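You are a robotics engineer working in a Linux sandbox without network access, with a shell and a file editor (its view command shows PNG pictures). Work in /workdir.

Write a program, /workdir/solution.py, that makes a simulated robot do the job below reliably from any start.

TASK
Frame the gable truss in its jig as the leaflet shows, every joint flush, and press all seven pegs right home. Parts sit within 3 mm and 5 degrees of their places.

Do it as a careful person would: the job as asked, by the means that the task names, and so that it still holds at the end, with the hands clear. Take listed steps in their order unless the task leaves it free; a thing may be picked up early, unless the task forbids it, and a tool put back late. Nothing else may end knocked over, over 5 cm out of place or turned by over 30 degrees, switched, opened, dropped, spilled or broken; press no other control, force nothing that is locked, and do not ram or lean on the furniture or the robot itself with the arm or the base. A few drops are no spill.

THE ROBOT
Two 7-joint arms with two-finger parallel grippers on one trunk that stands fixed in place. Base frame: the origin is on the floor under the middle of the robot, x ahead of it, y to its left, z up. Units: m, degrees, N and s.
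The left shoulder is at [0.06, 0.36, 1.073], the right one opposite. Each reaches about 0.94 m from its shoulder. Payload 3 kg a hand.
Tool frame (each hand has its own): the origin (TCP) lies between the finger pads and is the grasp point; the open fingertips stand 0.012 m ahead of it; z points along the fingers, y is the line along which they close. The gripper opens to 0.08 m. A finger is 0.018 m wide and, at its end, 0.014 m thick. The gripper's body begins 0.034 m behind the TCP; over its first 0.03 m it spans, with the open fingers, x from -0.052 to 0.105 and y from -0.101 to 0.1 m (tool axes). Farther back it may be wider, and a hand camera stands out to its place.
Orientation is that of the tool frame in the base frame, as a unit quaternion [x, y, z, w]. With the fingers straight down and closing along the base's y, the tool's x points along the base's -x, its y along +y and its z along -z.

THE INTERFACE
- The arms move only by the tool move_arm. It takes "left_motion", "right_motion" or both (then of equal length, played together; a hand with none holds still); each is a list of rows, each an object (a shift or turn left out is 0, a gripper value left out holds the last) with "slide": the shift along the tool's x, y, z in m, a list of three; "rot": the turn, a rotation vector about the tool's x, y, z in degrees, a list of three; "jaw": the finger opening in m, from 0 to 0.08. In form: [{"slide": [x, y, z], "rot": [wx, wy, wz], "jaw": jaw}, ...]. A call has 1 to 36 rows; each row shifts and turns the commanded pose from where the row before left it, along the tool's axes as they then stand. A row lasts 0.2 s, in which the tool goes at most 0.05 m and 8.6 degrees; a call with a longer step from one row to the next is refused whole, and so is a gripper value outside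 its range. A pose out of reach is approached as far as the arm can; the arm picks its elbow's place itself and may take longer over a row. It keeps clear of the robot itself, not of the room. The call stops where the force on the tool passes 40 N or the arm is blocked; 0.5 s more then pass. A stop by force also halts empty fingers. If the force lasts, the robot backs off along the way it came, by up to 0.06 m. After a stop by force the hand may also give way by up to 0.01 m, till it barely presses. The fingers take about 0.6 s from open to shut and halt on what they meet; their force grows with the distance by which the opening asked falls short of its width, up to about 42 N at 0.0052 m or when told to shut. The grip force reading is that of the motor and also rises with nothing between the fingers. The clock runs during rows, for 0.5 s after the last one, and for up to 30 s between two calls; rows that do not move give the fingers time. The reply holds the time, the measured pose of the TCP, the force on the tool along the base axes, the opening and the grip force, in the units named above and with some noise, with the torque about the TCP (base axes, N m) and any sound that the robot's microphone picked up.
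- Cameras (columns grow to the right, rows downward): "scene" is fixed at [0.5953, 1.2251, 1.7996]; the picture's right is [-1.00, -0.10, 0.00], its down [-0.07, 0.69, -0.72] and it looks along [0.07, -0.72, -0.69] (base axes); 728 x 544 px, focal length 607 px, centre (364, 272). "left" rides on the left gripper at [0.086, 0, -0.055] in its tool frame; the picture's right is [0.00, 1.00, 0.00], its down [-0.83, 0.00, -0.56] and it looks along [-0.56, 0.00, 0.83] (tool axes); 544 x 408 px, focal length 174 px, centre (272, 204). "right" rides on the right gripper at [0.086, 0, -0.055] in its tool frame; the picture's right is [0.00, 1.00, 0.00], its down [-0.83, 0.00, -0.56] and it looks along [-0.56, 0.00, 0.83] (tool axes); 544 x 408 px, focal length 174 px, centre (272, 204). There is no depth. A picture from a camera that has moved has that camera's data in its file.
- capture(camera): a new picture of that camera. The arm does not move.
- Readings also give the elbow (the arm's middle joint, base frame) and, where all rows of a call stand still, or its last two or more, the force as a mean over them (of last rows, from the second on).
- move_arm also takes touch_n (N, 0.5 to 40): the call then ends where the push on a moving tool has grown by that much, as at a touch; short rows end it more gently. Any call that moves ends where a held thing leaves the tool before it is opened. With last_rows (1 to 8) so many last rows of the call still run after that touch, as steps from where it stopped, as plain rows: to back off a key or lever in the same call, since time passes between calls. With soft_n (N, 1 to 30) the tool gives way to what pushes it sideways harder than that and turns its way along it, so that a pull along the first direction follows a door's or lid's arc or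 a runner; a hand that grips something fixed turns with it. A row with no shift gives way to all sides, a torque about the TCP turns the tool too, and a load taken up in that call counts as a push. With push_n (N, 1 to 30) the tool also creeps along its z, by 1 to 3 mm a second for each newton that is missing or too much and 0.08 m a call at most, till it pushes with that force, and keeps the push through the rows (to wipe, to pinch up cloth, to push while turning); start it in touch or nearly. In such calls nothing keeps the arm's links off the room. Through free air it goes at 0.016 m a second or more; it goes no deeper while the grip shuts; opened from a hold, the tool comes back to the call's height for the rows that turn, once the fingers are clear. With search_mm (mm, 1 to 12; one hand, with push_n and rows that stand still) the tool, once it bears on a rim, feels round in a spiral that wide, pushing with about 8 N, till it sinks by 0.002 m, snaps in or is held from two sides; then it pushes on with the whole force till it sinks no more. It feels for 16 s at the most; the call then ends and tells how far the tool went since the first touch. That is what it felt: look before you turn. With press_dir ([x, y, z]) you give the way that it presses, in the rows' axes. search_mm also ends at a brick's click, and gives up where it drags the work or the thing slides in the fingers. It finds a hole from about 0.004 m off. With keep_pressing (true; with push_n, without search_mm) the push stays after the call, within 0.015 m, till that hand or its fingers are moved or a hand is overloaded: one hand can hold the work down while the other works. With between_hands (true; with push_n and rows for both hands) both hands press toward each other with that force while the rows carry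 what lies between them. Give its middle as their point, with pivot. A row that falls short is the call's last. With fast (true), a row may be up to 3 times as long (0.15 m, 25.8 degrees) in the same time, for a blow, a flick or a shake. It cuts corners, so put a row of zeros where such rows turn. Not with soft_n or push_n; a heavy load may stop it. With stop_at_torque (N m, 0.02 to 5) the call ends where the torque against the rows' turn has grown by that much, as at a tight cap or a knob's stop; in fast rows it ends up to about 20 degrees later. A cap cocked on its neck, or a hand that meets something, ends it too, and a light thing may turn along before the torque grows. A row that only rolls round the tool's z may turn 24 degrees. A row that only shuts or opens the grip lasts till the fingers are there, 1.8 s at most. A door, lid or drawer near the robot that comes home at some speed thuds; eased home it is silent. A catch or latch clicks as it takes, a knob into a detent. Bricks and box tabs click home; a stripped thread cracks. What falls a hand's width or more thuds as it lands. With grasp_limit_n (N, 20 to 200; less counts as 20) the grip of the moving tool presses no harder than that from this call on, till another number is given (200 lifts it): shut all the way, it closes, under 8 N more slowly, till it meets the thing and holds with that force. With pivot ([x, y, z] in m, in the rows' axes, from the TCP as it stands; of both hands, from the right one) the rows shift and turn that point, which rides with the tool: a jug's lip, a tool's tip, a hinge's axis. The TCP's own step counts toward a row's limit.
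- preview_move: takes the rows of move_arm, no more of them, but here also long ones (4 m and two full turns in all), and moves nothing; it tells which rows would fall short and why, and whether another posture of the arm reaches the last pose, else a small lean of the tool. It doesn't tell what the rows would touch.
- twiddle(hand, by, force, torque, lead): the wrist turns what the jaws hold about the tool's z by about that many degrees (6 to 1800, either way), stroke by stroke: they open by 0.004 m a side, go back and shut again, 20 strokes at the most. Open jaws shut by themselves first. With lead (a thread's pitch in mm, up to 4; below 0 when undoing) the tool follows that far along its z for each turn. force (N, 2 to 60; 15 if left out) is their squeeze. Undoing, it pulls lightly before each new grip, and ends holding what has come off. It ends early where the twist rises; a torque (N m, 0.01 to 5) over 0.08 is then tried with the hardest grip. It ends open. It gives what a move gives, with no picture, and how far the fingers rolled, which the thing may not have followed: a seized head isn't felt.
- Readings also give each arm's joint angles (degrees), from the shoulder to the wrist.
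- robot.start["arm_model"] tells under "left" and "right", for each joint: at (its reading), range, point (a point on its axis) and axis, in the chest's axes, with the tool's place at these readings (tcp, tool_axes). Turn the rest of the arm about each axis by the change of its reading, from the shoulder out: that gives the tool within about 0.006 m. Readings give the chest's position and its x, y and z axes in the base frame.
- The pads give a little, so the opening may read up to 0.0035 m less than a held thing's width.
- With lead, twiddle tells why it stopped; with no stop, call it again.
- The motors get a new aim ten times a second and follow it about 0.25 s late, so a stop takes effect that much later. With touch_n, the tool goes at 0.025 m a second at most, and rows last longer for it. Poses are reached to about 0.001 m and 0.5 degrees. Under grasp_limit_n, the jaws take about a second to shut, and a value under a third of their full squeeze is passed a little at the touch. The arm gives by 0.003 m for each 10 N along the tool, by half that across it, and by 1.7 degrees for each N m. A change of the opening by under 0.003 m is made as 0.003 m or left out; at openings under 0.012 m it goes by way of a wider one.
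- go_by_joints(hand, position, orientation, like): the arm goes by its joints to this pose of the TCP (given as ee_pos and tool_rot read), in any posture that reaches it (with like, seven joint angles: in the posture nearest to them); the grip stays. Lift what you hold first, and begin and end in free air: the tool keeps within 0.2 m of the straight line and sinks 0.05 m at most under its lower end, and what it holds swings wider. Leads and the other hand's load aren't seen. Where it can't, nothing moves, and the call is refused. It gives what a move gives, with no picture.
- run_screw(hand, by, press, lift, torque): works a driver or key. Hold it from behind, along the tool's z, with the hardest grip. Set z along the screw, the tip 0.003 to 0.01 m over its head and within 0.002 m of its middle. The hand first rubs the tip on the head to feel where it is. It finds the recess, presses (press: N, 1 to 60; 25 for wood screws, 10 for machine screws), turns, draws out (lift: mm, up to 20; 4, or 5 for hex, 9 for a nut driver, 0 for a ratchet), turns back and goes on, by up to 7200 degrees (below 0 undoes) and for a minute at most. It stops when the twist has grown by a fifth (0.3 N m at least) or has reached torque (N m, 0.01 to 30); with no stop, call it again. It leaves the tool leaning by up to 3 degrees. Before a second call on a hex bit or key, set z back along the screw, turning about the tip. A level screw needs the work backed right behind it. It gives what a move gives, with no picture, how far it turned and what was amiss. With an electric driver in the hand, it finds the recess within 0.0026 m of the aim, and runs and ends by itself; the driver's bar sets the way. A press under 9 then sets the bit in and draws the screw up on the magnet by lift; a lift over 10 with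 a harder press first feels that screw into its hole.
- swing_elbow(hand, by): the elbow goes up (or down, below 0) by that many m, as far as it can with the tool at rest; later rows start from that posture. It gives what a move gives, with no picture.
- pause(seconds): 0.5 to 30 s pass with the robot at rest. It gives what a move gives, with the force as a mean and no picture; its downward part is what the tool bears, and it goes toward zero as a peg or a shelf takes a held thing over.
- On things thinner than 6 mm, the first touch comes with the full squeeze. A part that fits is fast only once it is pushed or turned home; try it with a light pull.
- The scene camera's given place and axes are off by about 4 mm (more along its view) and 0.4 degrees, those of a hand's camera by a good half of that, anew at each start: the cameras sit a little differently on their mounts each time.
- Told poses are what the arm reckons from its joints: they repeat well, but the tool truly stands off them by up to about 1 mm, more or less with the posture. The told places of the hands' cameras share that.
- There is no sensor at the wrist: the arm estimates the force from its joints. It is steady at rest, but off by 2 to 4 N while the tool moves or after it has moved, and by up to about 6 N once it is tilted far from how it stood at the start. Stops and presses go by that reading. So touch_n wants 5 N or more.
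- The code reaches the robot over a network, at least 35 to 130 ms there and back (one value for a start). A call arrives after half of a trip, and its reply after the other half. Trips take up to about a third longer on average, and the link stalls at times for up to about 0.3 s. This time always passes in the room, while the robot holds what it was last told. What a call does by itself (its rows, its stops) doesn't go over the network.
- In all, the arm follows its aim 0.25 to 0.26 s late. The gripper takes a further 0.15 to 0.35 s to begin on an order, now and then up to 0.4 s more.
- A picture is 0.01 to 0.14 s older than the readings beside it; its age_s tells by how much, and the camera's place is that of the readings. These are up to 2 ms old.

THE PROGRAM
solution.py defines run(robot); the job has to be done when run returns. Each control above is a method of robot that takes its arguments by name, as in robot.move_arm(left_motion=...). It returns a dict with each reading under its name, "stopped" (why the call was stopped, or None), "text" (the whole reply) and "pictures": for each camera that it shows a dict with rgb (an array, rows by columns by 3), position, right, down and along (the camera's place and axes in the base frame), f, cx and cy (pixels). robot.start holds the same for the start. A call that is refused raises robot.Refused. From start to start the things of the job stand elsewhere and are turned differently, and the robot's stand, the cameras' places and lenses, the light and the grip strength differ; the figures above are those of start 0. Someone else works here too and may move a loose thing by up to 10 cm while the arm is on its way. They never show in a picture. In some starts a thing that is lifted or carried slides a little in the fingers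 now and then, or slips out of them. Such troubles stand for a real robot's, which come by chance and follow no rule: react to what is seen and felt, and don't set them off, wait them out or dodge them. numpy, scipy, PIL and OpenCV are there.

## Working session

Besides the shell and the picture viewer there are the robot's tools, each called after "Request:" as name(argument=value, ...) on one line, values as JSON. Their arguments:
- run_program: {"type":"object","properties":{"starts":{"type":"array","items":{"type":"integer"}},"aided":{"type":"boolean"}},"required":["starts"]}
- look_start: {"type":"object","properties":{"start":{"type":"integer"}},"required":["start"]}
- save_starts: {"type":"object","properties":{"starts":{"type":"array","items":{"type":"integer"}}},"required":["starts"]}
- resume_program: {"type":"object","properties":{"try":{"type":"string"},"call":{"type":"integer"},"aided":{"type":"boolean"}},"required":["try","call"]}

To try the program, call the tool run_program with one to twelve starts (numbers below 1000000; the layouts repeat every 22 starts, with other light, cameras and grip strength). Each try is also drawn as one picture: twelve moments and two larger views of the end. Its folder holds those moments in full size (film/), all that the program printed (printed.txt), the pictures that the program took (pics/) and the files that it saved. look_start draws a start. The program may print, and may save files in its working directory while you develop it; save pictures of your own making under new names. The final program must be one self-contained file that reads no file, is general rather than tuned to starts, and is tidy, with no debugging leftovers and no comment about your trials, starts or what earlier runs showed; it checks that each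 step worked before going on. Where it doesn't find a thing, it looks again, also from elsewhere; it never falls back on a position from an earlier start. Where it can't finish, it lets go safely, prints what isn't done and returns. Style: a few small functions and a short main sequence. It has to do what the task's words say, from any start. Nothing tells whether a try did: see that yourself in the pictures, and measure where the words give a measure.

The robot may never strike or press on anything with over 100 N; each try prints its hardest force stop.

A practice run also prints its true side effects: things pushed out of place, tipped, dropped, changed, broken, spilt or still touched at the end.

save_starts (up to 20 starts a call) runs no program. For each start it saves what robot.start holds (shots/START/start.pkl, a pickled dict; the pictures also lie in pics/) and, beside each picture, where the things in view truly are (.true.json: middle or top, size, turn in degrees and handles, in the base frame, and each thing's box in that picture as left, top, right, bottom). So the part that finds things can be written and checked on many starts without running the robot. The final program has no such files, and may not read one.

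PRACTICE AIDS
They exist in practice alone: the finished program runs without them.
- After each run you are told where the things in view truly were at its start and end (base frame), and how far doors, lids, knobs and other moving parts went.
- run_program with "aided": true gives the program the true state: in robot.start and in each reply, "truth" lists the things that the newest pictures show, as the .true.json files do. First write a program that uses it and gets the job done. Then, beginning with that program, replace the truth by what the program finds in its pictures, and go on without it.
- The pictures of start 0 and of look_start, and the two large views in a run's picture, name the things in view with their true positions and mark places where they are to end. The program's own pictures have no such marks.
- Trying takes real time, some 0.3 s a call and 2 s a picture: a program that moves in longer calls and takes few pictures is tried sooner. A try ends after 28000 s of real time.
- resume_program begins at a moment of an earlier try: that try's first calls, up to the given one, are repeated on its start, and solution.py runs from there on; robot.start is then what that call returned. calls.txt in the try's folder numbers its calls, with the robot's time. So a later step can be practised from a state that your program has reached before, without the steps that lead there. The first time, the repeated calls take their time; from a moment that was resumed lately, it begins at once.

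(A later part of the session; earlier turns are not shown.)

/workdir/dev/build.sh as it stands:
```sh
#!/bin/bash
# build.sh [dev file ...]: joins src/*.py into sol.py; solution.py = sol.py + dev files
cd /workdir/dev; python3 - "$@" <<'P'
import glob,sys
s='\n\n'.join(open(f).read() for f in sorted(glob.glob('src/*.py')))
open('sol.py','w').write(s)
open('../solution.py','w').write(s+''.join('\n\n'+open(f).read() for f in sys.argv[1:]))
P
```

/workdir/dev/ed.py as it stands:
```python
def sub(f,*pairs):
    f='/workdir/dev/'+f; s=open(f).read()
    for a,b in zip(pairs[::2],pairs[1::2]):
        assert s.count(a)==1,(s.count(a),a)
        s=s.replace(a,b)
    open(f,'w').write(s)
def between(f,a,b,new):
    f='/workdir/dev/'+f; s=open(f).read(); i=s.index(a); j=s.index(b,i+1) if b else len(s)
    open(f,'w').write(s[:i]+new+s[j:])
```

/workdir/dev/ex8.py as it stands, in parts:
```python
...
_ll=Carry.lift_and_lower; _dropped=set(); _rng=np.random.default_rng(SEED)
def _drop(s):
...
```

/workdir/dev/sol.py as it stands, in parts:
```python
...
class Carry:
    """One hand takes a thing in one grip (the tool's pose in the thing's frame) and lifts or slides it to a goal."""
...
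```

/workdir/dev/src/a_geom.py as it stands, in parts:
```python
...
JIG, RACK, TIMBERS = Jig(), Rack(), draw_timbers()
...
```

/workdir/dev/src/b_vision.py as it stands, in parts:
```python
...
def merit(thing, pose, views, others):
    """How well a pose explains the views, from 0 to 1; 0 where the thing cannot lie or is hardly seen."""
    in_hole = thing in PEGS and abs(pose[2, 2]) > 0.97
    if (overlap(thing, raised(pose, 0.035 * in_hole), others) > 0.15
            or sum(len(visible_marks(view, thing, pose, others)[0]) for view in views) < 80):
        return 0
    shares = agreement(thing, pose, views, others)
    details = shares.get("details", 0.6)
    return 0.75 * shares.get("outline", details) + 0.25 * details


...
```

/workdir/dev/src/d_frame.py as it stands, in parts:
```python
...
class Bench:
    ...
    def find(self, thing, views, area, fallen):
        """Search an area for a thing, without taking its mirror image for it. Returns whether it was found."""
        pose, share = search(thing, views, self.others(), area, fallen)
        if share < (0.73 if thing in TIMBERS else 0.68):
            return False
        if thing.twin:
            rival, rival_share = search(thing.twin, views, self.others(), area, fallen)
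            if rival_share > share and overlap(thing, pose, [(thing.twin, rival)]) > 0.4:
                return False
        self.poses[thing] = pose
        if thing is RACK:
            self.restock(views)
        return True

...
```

View /tmp/o.png

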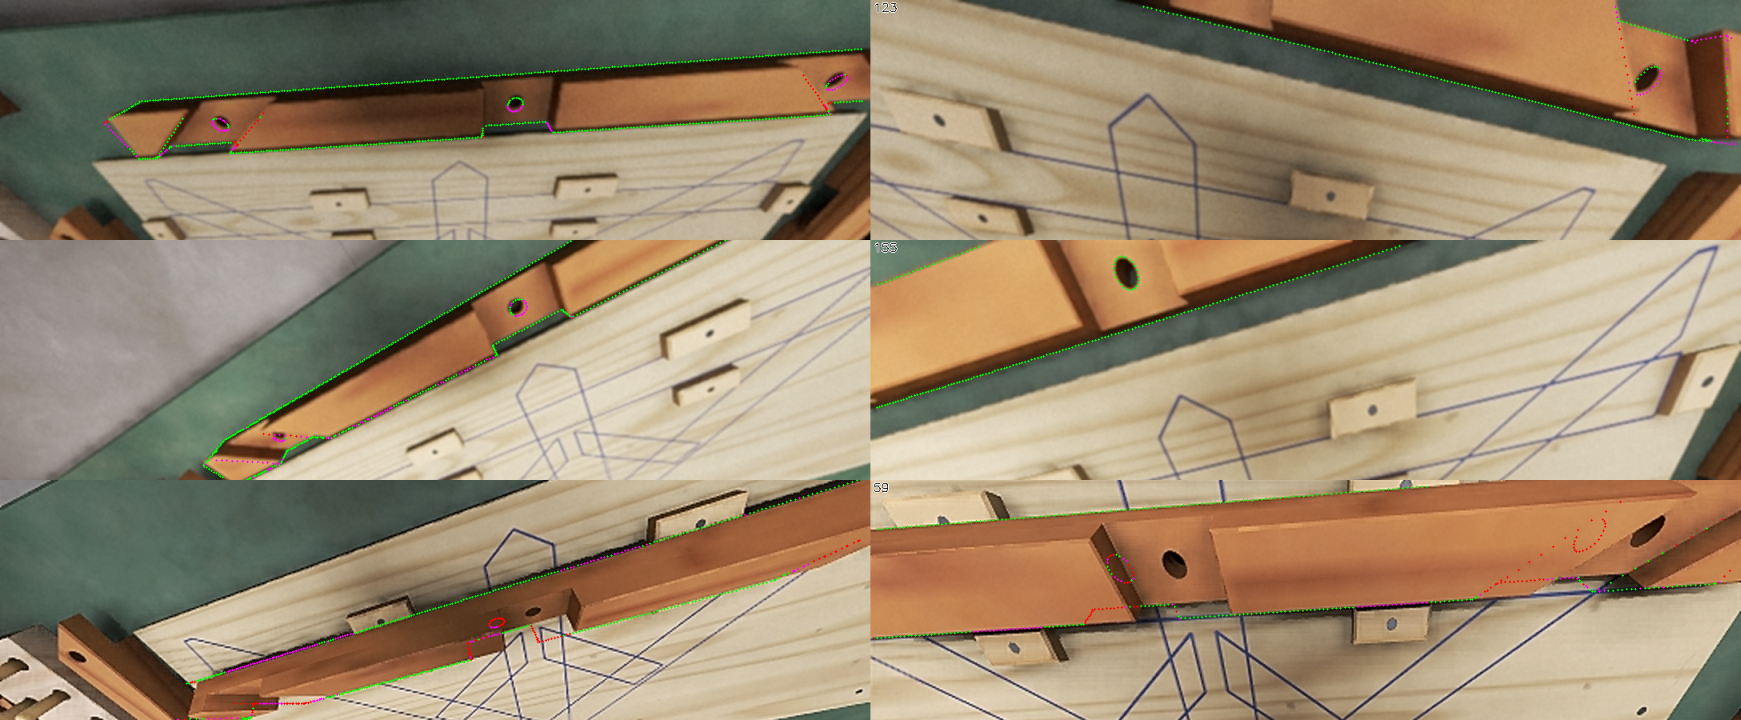

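```bash
cd /workdir/dev; python3 - <<'P'
from ed import *
sub('src/b_vision.py','shares.get("details", 0.6)','shares.get("details", 0.45)')
sub('src/d_frame.py','(0.73 if thing in TIMBERS else 0.68)','(0.72 if thing in TIMBERS else 0.68)')
P
cat cfg.py ex8.py; grep -h "left the tool" ../runs/0{17,22,31}_*/log.txt | cut -c1-100; grep -B1 -h "left the tool" ../runs/0{17,22,31}_*/log.txt | grep -v "left the tool" | grep -v '^--' | cut -c1-60
```

```text
SEED=3; WHO=TIMBERS
def drive_peg(*a): pass
# forced drops of pegs part of the way
_ll=Carry.lift_and_lower; _dropped=set(); _rng=np.random.default_rng(SEED)
def _drop(s):
    if s.thing in WHO and s.thing not in _dropped:
        _dropped.add(s.thing); arm=s.arm; tool=s.goal@s.grip
        hang = tool[2, 3] - apply(s.goal, np.vstack(s.thing.prisms))[:, 2].min()
        arm.move(raised(arm.tool,CARRY_HEIGHT+hang-arm.tool[2,3]),step=.008)
        u=_rng.random()*1.1; t=(arm.tool if u<.4 else tool).copy(); t[:3,3]=arm.tool[:3,3]+min(u,1)*(tool-arm.tool)[:3,3]*[1,1,0]
        arm.move(t,step=.025); d=inv(t)[:3,:3]@unit((tool-t)[:3,3]*[1,1,0])*.006
        rows=[{'slide':d.tolist(),'jaw':min(.08,s.width+.012)}]*4+[{}]
        arm.send(rows); arm.aim=arm.told(); arm.jaw=.03; arm.nudge(.02*Z); arm.set_jaw(0); _log('>> DROP',s.thing.name,round(u,2))
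        return False
    return _ll(s)
Carry.lift_and_lower=_drop
_run0=_run
def _run(robot):
    global _rng
    _rng=np.random.default_rng(SEED+int(robot.start['pictures']['scene']['rgb'].sum())); _run0(robot)
67 l <genexpr> [102.  506.4  92. ] w24.4 F [0.0, 1.7, -2.4]   STOP row 1 (left hand): the held thing
104 l <genexpr> [-171.1  485.6   86.1] w0.0 F [-1.4, 1.7, -2.9]   STOP row 4 (left hand): the held t
247 r <genexpr> [ 140.6 -420.    92.6] w0.0 F [-1.1, -0.8, -0.8]   STOP row 5 (right hand): the held
369 l <genexpr> [ 87.2 315.8  92.2] w0.0 F [1.1, 1.3, 0.8]   STOP row 8 (left hand): the held thing 
145 l <genexpr> [144.9 411.6  91.3] w0.0 F [-0.2, -0.6, -1.8]   STOP row 5 (left hand): the held thi
183 l lift_and_lower [126.  412.6  41.2] w25.2 F [0.4, 0.3, 1.1]   STOP row 6 (left hand): the held 
82 l travel [-30.9 262.3  91.1] w0.0 F [0.1, -0.9, 0.2]   STOP row 15 (left hand): the held thing le
107 l travel [ -87.6 -299.    86.2] w0.0 F [-0.2, 0.1, -0.3]   STOP row 36 (left hand): the held thi
92 l travel [-122.4  476.5   92.2] w12.0 F [0.8, 0.9, -2.9]   STOP row 5 (left hand): the held thing
204 l travel [ -32.6 -432.2  116.1] w0.0 F [0.2, 0.2, -2.0]   STOP row 13 (left hand): the held thin
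50 l travel [ 0.7 -0.5 68.1] w0.0 F [-0.5, -1.4, 2.3]   STOP row 2 (left hand): the held thing left 
129 l travel [113.8 429.1  88.2] w0.0 F [-0.3, 0.9, -2.1]   STOP row 4 (left hand): the held thing l
64 l lift_and_lower [ 99.2 525.8  40.9] w47.1 F [1.9, 0.3, -1.3]   STOP row 6 (left hand): the held 
66 l <genexpr> [104.2 505.4  92.2] w57.0 F [-0.1, 1.1, -2.1]
103 l <genexpr> [-170.7  486.    40.6] w32.0 F [-0.3, 1.4, -
246 r <genexpr> [ 210.2 -420.5   92.3] w38.0 F [-0.7, -0.2, 
368 l <genexpr> [100.1 422.5  92.5] w38.1 F [-0.2, 0.4, -1.0
144 l <genexpr> [145.1 412.   41.1] w38.1 F [0.5, 0.9, -2.6]
182 l close_on [125.5 412.1  16.2] w38.0 F [0.3, -0.6, 1.7] 
81 l travel [-159.5  474.1   92.6] w32.1 F [-1.0, -0.8, -2.4
106 l travel [-76.1 299.1  85.8] w38.1 F [0.9, -1.0, 0.5]   
91 l lift_and_lower [-122.3  476.9   41.4] w32.0 F [0.2, 0.1
203 l travel [ -37.1 -556.1  113.9] w10.9 F [0.9, 0.1, -1.5]
49 l travel [ 0.4 -0.3 81.6] w38.0 F [-1.7, -0.5, -4.0]    
128 l lift_and_lower [113.7 429.8  40.8] w38.1 F [-0.6, -0.6
63 l close_on [ 99.1 525.6  15.9] w56.9 F [1.6, 0.9, 2.5]   
```

```bash
cd /workdir/dev; python3 - <<'P'
from ed import *
sub('ex8.py','_ll=Carry.lift_and_lower','_ll=Carry.bring','def _drop(s):','def _drop(s,goal):','return _ll(s)','return _ll(s,goal)','Carry.lift_and_lower=_drop','Carry.bring=_drop')
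P
sed -i 's/lift_and_lower/lower/g' st.py; cat st.py | head -30; ./build.sh dbg.py cfg.py ex8.py
```

```text
# st.py RUN... : one line a run: carries with their descents
import sys,glob,re
for a in sys.argv[1:]:
  r=a.split('.')
  for d in sorted(glob.glob('/workdir/runs/%03d_start%s'%(int(r[0]),(r+['*'])[1])),key=lambda d:int(d.split('start')[1])):
    out=''
    for l in open(d+'/log.txt'):
        m=re.match(r">> plan_carry \('([a-z ]+)', '(.)",l); n=re.match(r'\d+',l)
        if n: call=n[0]
        if m: out+=' '+''.join(w[0] for w in m[1].split()).upper()+m[2]+('S' if 'False' in l else '')
        elif l.startswith('>> plan_carry'): out+=' NOPLAN'
        elif re.search(r"w(12|1[01]|3[1278]|5[67])\.\d .*touch_n': 10",l): out+='.'
        elif re.search(r' (rub|wiggle) ',l): out+='~'
        elif 'left the tool' in l: out+='(LOST@%s)'%call
        elif l.startswith(('>> best_fit','>> search')) and int(call)>40: out+='(seek%s@%s)'%(re.search(r'\], ([\d.]+),',l)[1],call)
        elif 'refit' in l and float(re.search(r'\] ([\d.]+) d',l)[1])<=.55: out+='(miss#%s)'%re.search(r'#(\d+)',l)[1]
        elif l.startswith('>> press_peg'): out+='!' if 'False' not in l else '(NOTHOME)'
        elif l.startswith('>> tip_over'): out+=' TIP'
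        if 'thud' in l: out+='(thud)'
        if 'limit' in l or 'blocked' in l: out+='(FORCE@%s)'%call
    print(d.split('/')[-1],call,out)
```

Request:
run_program(starts=[24,25,29,9,12,19])

```text
start 24: the program ran to its end; ended at 1359 s after 541 calls; force stops 0; side effects: none; picture: runs/036_start24/film.png
truly, at the start (base frame, m): tie beam middle [0.484, 0.226, 0.759], turned -91.0 degrees; king post middle [0.811, 0.834, 0.759], turned -22.0 degrees; left strut middle [0.526, 0.741, 0.759], turned -90.0 degrees; right strut middle [0.632, -0.365, 0.759], turned 161.0 degrees; left rafter middle [0.807, 0.71, 0.759], turned 0.0 degrees; right rafter middle [0.735, -0.165, 0.759], turned -2.0 degrees; oak peg middle [0.539, -0.237, 0.775], turned -93.0 degrees; oak peg middle [0.582, -0.24, 0.775], turned -93.0 degrees; oak peg middle [0.625, -0.242, 0.775], turned -93.0 degrees; oak peg middle [0.668, -0.245, 0.775], turned -93.0 degrees; oak peg middle [0.537, -0.279, 0.775], turned -93.0 degrees; oak peg middle [0.58, -0.282, 0.775], turned -93.0 degrees; oak peg middle [0.623, -0.284, 0.775], turned -93.0 degrees; peg block middle [0.603, -0.262, 0.754], turned -93.0 degrees
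truly, at the end (base frame, m): tie beam middle [0.644, 0.25, 0.771], turned -90.0 degrees; king post middle [0.731, 0.25, 0.771], turned 0.0 degrees; left strut middle [0.728, 0.309, 0.771], turned -127.0 degrees; right strut middle [0.729, 0.191, 0.771], turned -53.0 degrees; left rafter middle [0.716, 0.413, 0.771], turned -53.0 degrees; right rafter middle [0.716, 0.086, 0.771], turned -127.0 degrees; oak peg middle [0.539, -0.237, 0.775], turned -93.0 degrees; oak peg middle [0.582, -0.24, 0.775], turned -93.0 degrees; oak peg middle [0.625, -0.242, 0.775], turned -93.0 degrees; oak peg middle [0.668, -0.245, 0.775], turned -93.0 degrees; oak peg middle [0.537, -0.279, 0.775], turned -93.0 degrees; oak peg middle [0.58, -0.283, 0.775], turned -93.0 degrees; oak peg middle [0.624, -0.283, 0.776], turned -91.0 degrees; peg block middle [0.603, -0.262, 0.754], turned -93.0 degrees
real s 1735

start 25: the program ran to its end; ended at 1218 s after 480 calls; force stops 0; side effects: none; picture: runs/036_start25/film.png
truly, at the start (base frame, m): tie beam middle [0.497, 0.381, 0.759], turned -90.0 degrees; king post middle [0.667, 0.926, 0.759], turned 147.0 degrees; left strut middle [0.463, 0.809, 0.759], turned -100.0 degrees; right strut middle [0.474, -0.13, 0.759], turned 85.0 degrees; left rafter middle [0.766, 0.767, 0.759], turned -1.0 degrees; right rafter middle [0.814, -0.087, 0.759], turned -1.0 degrees; oak peg middle [0.549, -0.177, 0.775], turned -91.0 degrees; oak peg middle [0.592, -0.178, 0.775], turned -91.0 degrees; oak peg middle [0.635, -0.179, 0.775], turned -91.0 degrees; oak peg middle [0.678, -0.179, 0.775], turned -91.0 degrees; oak peg middle [0.549, -0.219, 0.775], turned -91.0 degrees; oak peg middle [0.592, -0.22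, 0.775], turned -91.0 degrees; oak peg middle [0.635, -0.221, 0.775], turned -91.0 degrees; peg block middle [0.613, -0.199, 0.754], turned -91.0 degrees
truly, at the end (base frame, m): tie beam middle [0.644, 0.35, 0.771], turned -90.0 degrees; king post middle [0.731, 0.35, 0.771], turned 0.0 degrees; left strut middle [0.729, 0.409, 0.771], turned -127.0 degrees; right strut middle [0.729, 0.292, 0.771], turned -53.0 degrees; left rafter middle [0.716, 0.514, 0.771], turned -53.0 degrees; right rafter middle [0.717, 0.186, 0.771], turned -127.0 degrees; oak peg middle [0.549, -0.177, 0.775], turned -91.0 degrees; oak peg middle [0.592, -0.178, 0.775], turned -91.0 degrees; oak peg middle [0.633, -0.178, 0.776], turned -80.0 degrees; oak peg middle [0.736, -0.177, 0.746], turned -5.0 degrees; oak peg middle [0.549, -0.219, 0.775], turned -91.0 degrees; oak peg middle [0.592, -0.22, 0.775], turned -91.0 degrees; oak peg middle [0.635, -0.221, 0.775], turned -91.0 degrees; peg block middle [0.614, -0.199, 0.754], turned -91.0 degrees
real s 1581

start 29: the program ran to its end; ended at 1570 s after 641 calls; force stops 1, the hardest at 40 N; side effects: none; picture: runs/036_start29/film.png
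truly, at the start (base frame, m): tie beam middle [0.541, 0.12, 0.759], turned -87.0 degrees; king post middle [0.827, 0.728, 0.759], turned -150.0 degrees; left strut middle [0.609, 0.617, 0.759], turned -100.0 degrees; right strut middle [0.652, -0.459, 0.759], turned 168.0 degrees; left rafter middle [0.904, 0.558, 0.759], turned -6.0 degrees; right rafter middle [0.764, -0.258, 0.759], turned -1.0 degrees; oak peg middle [0.57, -0.33, 0.775], turned -92.0 degrees; oak peg middle [0.613, -0.331, 0.775], turned -92.0 degrees; oak peg middle [0.656, -0.333, 0.775], turned -92.0 degrees; oak peg middle [0.699, -0.335, 0.775], turned -92.0 degrees; oak peg middle [0.569, -0.372, 0.775], turned -92.0 degrees; oak peg middle [0.612, -0.373, 0.775], turned -92.0 degrees; oak peg middle [0.655, -0.375, 0.775], turned -92.0 degrees; peg block middle [0.634, -0.353, 0.754], turned -92.0 degrees
truly, at the end (base frame, m): tie beam middle [0.694, 0.15, 0.771], turned -90.0 degrees; king post middle [0.782, 0.15, 0.771], turned 0.0 degrees; left strut middle [0.78, 0.208, 0.771], turned -127.0 degrees; right strut middle [0.778, 0.092, 0.771], turned -53.0 degrees; left rafter middle [0.767, 0.313, 0.771], turned -53.0 degrees; right rafter middle [0.767, -0.014, 0.771], turned -127.0 degrees; oak peg middle [0.57, -0.33, 0.775], turned -92.0 degrees; oak peg middle [0.613, -0.331, 0.775], turned -92.0 degrees; oak peg middle [0.656, -0.333, 0.775], turned -92.0 degrees; oak peg middle [0.699, -0.335, 0.775], turned -92.0 degrees; oak peg middle [0.569, -0.372, 0.775], turned -92.0 degrees; oak peg middle [0.612, -0.373, 0.775], turned -92.0 degrees; oak peg middle [0.655, -0.375, 0.775], turned -92.0 degrees; peg block middle [0.634, -0.353, 0.754], turned -92.0 degrees
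real s 1795

start 9: the program ran to its end; ended at 855 s after 366 calls; force stops 0; side effects: none; picture: runs/036_start9/film.png
truly, at the start (base frame, m): tie beam middle [0.484, 0.291, 0.759], turned -92.0 degrees; king post middle [0.787, 0.865, 0.759], turned 28.0 degrees; left strut middle [0.484, 0.733, 0.759], turned -87.0 degrees; right strut middle [0.513, -0.18, 0.759], turned -94.0 degrees; left rafter middle [0.79, 0.712, 0.759], turned -2.0 degrees; right rafter middle [0.828, -0.153, 0.759], turned 0.0 degrees; oak peg middle [0.701, -0.233, 0.775], turned -100.0 degrees; oak peg middle [0.744, -0.24, 0.775], turned -100.0 degrees; oak peg middle [0.786, -0.248, 0.775], turned -100.0 degrees; oak peg middle [0.828, -0.255, 0.775], turned -100.0 degrees; oak peg middle [0.694, -0.274, 0.775], turned -100.0 degrees; oak peg middle [0.736, -0.282, 0.775], turned -100.0 degrees; oak peg middle [0.779, -0.289, 0.775], turned -100.0 degrees; peg block middle [0.761, -0.265, 0.754], turned -100.0 degrees
truly, at the end (base frame, m): tie beam middle [0.644, 0.299, 0.771], turned -90.0 degrees; king post middle [0.732, 0.3, 0.771], turned 0.0 degrees; left strut middle [0.73, 0.358, 0.771], turned -127.0 degrees; right strut middle [0.729, 0.241, 0.771], turned -53.0 degrees; left rafter middle [0.717, 0.462, 0.771], turned -53.0 degrees; right rafter middle [0.717, 0.136, 0.771], turned -127.0 degrees; oak peg middle [0.701, -0.233, 0.775], turned -100.0 degrees; oak peg middle [0.744, -0.24, 0.775], turned -100.0 degrees; oak peg middle [0.786, -0.248, 0.775], turned -100.0 degrees; oak peg middle [0.828, -0.255, 0.775], turned -100.0 degrees; oak peg middle [0.694, -0.274, 0.775], turned -100.0 degrees; oak peg middle [0.736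, -0.282, 0.775], turned -100.0 degrees; oak peg middle [0.779, -0.289, 0.775], turned -100.0 degrees
real s 1019

start 12: the program ran to its end; ended at 1138 s after 465 calls; force stops 0; side effects: none; picture: runs/036_start12/film.png
truly, at the start (base frame, m): tie beam middle [0.492, 0.312, 0.759], turned -93.0 degrees; king post middle [0.725, 0.897, 0.759], turned -10.0 degrees; left strut middle [0.482, 0.824, 0.759], turned -82.0 degrees; right strut middle [0.538, -0.197, 0.759], turned 60.0 degrees; left rafter middle [0.794, 0.784, 0.759], turned -4.0 degrees; right rafter middle [0.746, -0.072, 0.759], turned -1.0 degrees; oak peg middle [0.678, -0.182, 0.775], turned -76.0 degrees; oak peg middle [0.719, -0.171, 0.775], turned -76.0 degrees; oak peg middle [0.761, -0.161, 0.775], turned -76.0 degrees; oak peg middle [0.803, -0.15, 0.775], turned -76.0 degrees; oak peg middle [0.688, -0.222, 0.775], turned -76.0 degrees; oak peg middle [0.73, -0.212, 0.775], turned -76.0 degrees; oak peg middle [0.771, -0.201, 0.775], turned -76.0 degrees; peg block middle [0.745, -0.186, 0.754], turned -76.0 degrees; truss leaflet middle [1.019, 0.41, 0.873], turned -89.0 degrees
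truly, at the end (base frame, m): tie beam middle [0.645, 0.35, 0.771], turned -90.0 degrees; king post middle [0.731, 0.35, 0.771], turned 0.0 degrees; left strut middle [0.729, 0.409, 0.771], turned -127.0 degrees; right strut middle [0.729, 0.291, 0.771], turned -53.0 degrees; left rafter middle [0.717, 0.514, 0.771], turned -53.0 degrees; right rafter middle [0.717, 0.186, 0.771], turned -127.0 degrees; oak peg middle [0.678, -0.182, 0.775], turned -76.0 degrees; oak peg middle [0.719, -0.171, 0.775], turned -76.0 degrees; oak peg middle [0.761, -0.161, 0.775], turned -76.0 degrees; oak peg middle [0.803, -0.151, 0.775], turned -76.0 degrees; oak peg middle [0.688, -0.222, 0.775], turned -76.0 degrees; oak peg middle [0.73, -0.212, 0.775], turned -76.0 degrees; oak peg middle [0.771, -0.202, 0.775], turned -76.0 degrees
real s 1431

start 19: the program ran to its end; ended at 1362 s after 547 calls; force stops 0; side effects: none; picture: runs/036_start19/film.png
truly, at the start (base frame, m): tie beam middle [0.494, 0.178, 0.759], turned -90.0 degrees; king post middle [0.719, 0.737, 0.759], turned 169.0 degrees; left strut middle [0.479, 0.635, 0.759], turned -93.0 degrees; right strut middle [0.482, -0.334, 0.759], turned -76.0 degrees; left rafter middle [0.748, 0.612, 0.759], turned -6.0 degrees; right rafter middle [0.776, -0.282, 0.759], turned 3.0 degrees; oak peg middle [0.705, -0.366, 0.775], turned -124.0 degrees; oak peg middle [0.741, -0.39, 0.775], turned -124.0 degrees; oak peg middle [0.776, -0.414, 0.775], turned -124.0 degrees; oak peg middle [0.812, -0.438, 0.775], turned -124.0 degrees; oak peg middle [0.681, -0.401, 0.775], turned -124.0 degrees; oak peg middle [0.717, -0.425, 0.775], turned -124.0 degrees; oak peg middle [0.753, -0.449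, 0.775], turned -124.0 degrees; peg block middle [0.747, -0.42, 0.754], turned -124.0 degrees
truly, at the end (base frame, m): tie beam middle [0.644, 0.15, 0.771], turned -90.0 degrees; king post middle [0.732, 0.15, 0.771], turned 0.0 degrees; left strut middle [0.729, 0.208, 0.771], turned -127.0 degrees; right strut middle [0.729, 0.091, 0.771], turned -53.0 degrees; left rafter middle [0.716, 0.313, 0.771], turned -53.0 degrees; right rafter middle [0.716, -0.014, 0.771], turned -127.0 degrees; oak peg middle [0.705, -0.366, 0.775], turned -124.0 degrees; oak peg middle [0.741, -0.39, 0.775], turned -124.0 degrees; oak peg middle [0.776, -0.414, 0.775], turned -124.0 degrees; oak peg middle [0.812, -0.438, 0.775], turned -124.0 degrees; oak peg middle [0.681, -0.401, 0.775], turned -124.0 degrees; oak peg middle [0.717, -0.425, 0.775], turned -124.0 degrees; oak peg middle [0.753, -0.449, 0.775], turned -124.0 degrees; peg block middle [0.747, -0.42, 0.754], turned -124.0 degrees
real s 1710
```

```bash
cd /workdir/dev; ./build.sh; python3 st.py 36 | sed -E 's/\(seek[0-9.]+@([0-9]+)\)\(seek[0-9.]+@\1\)/(s@\1)/g'
```

```text
036_start9 365  TBl(seek0.84@58) TBl. KPlS KPl(seek0.96@107) KPl. LSl(s@151) LSl.. LSlS RSl(s@215) RSlS LRl(s@253) LSlS LRl.. RRr(s@321) RRr. RRl.
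036_start12 464  TBl(seek0.93@58) TBl. KPlS KPl(seek0.97@106) KPlS LSl(s@143) LSl. RSl(s@187) RSr.(s@221) TIP RSr.(s@256) TIP RSl. RSl. LRlS LRl(s@323) LRl.(s@353) TIP LRl. RRl(s@394) RRrS RRr.(s@439) TIP RRl.
036_start19 546  TBr(seek0.93@63) TBr.. TBlS KPl(seek0.98@131) TBrS(miss#70) KPl. LSl(miss#82)(s@179) LSl(s@200) LSl.(s@233) TIP LSl. LSlS RSl(s@284) RSl.(s@316) TIP RSl. LRl(s@356) LRl(LOST@372)(s@385) LRl.(s@423) TIP LRl.. RRr(s@477) RRr.(s@520) TIP RRl.
036_start24 541  TBl(seek0.89@60) TBl.. KPlS KPl(seek0.96@124) KPl. LSl(s@168) LSl.(s@201) TIP LSl.(s@234) TIP LSl. RSr(s@277) RSrS RSr.(s@322) TIP RSl. RSl. LRl(s@381) LRl.(s@418) TIP LRl.(s@448) TIP LRl.. RRr(s@500) RSlS RRl.
036_start25 480  TBl(seek0.86@58) TBl.(seek0.78@88) TIP TBl(seek0.82@104) TBl.(seek0.78@134) TIP TBl.(seek0.85@168) TIP TBl.(seek0.82@198) TIP TBl. KPlS KPl(seek0.98@246) KPl. LSl(s@290) LSl. LSlS RSl(s@347) RSl. RSl. LRl(s@403) LRl. RRr(s@445) RRl..
036_start29 641  TBl(seek0.84@60) TBl(FORCE@73).(seek0.93@97) TIP TBl. KPl(miss#51)(seek0.93@129) KPlS(miss#58) KPl(seek0.98@162) KPl. KPlS LSl(s@217) LSl(s@240) LSl LSl LSl(s@277) LSl LSl(s@306) LSl(s@327) LSl(s@348) LSl.. RSr(s@395) RSr.(s@438) TIP RSl.(s@472) TIP RSl.(s@505) TIP RSl. LRlS LRl(s@556) LRl. RRr(s@605) RRr.
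```

```bash
cd /workdir/dev && ls && cat build.sh && wc -l src/*.py && awk 'length>120' src/*.py; diff sol.py ../solution.py && echo same
```

```text
base.py
build.sh
cfg.py
col.npy
dbg.py
ed.py
ex1.py
ex10.py
ex11.py
ex2.py
ex3.py
ex4.py
ex5.py
ex6.py
ex7.py
ex8.py
ex9.py
fitjig.py
fitjig19.py
jigfit.npy
jigfit19.npy
jigs.json
lg.sh
mkres.py
mo.py
p1.py
p2.py
res.py
rp.py
sh.py
sheet.py
sheet0.png
sheet1.png
sheet2.png
sheet3.png
sl.py
sol.py
src
src_v1
src_v2
src_v3
src_v4
st.py
t1.py
t10.py
t11.py
t12.py
t13.py
t14.py
t15.py
t16.py
t17.py
t18.py
t19.py
t2.py
t20.py
t21.py
t22.py
t23.py
t24.py
t25.py
t26.py
t27.py
t28.py
t29.py
t3.py
t30.py
t31.py
t32.py
t33.py
t34.py
t35.py
t36.py
t37.py
t38.py
t39.py
t4.py
t40.py
t41.py
t42.py
t43.py
t44.py
t5.py
t6.py
t7.py
t8.py
t9.py
tools.py
tv.py
v.png
v2.png
#!/bin/bash
# build.sh [dev file ...]: joins src/*.py into sol.py; solution.py = sol.py + dev files
cd /workdir/dev; python3 - "$@" <<'P'
import glob,sys
s='\n\n'.join(open(f).read() for f in sorted(glob.glob('src/*.py')))
open('sol.py','w').write(s)
open('../solution.py','w').write(s+''.join('\n\n'+open(f).read() for f in sys.argv[1:]))
P
  298 src/a_geom.py
  305 src/b_vision.py
  215 src/c_arm.py
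  136 src/d_frame.py
  245 src/e_pegs.py
   59 src/f_rake.py
  156 src/z_main.py
 1414 total
same
```

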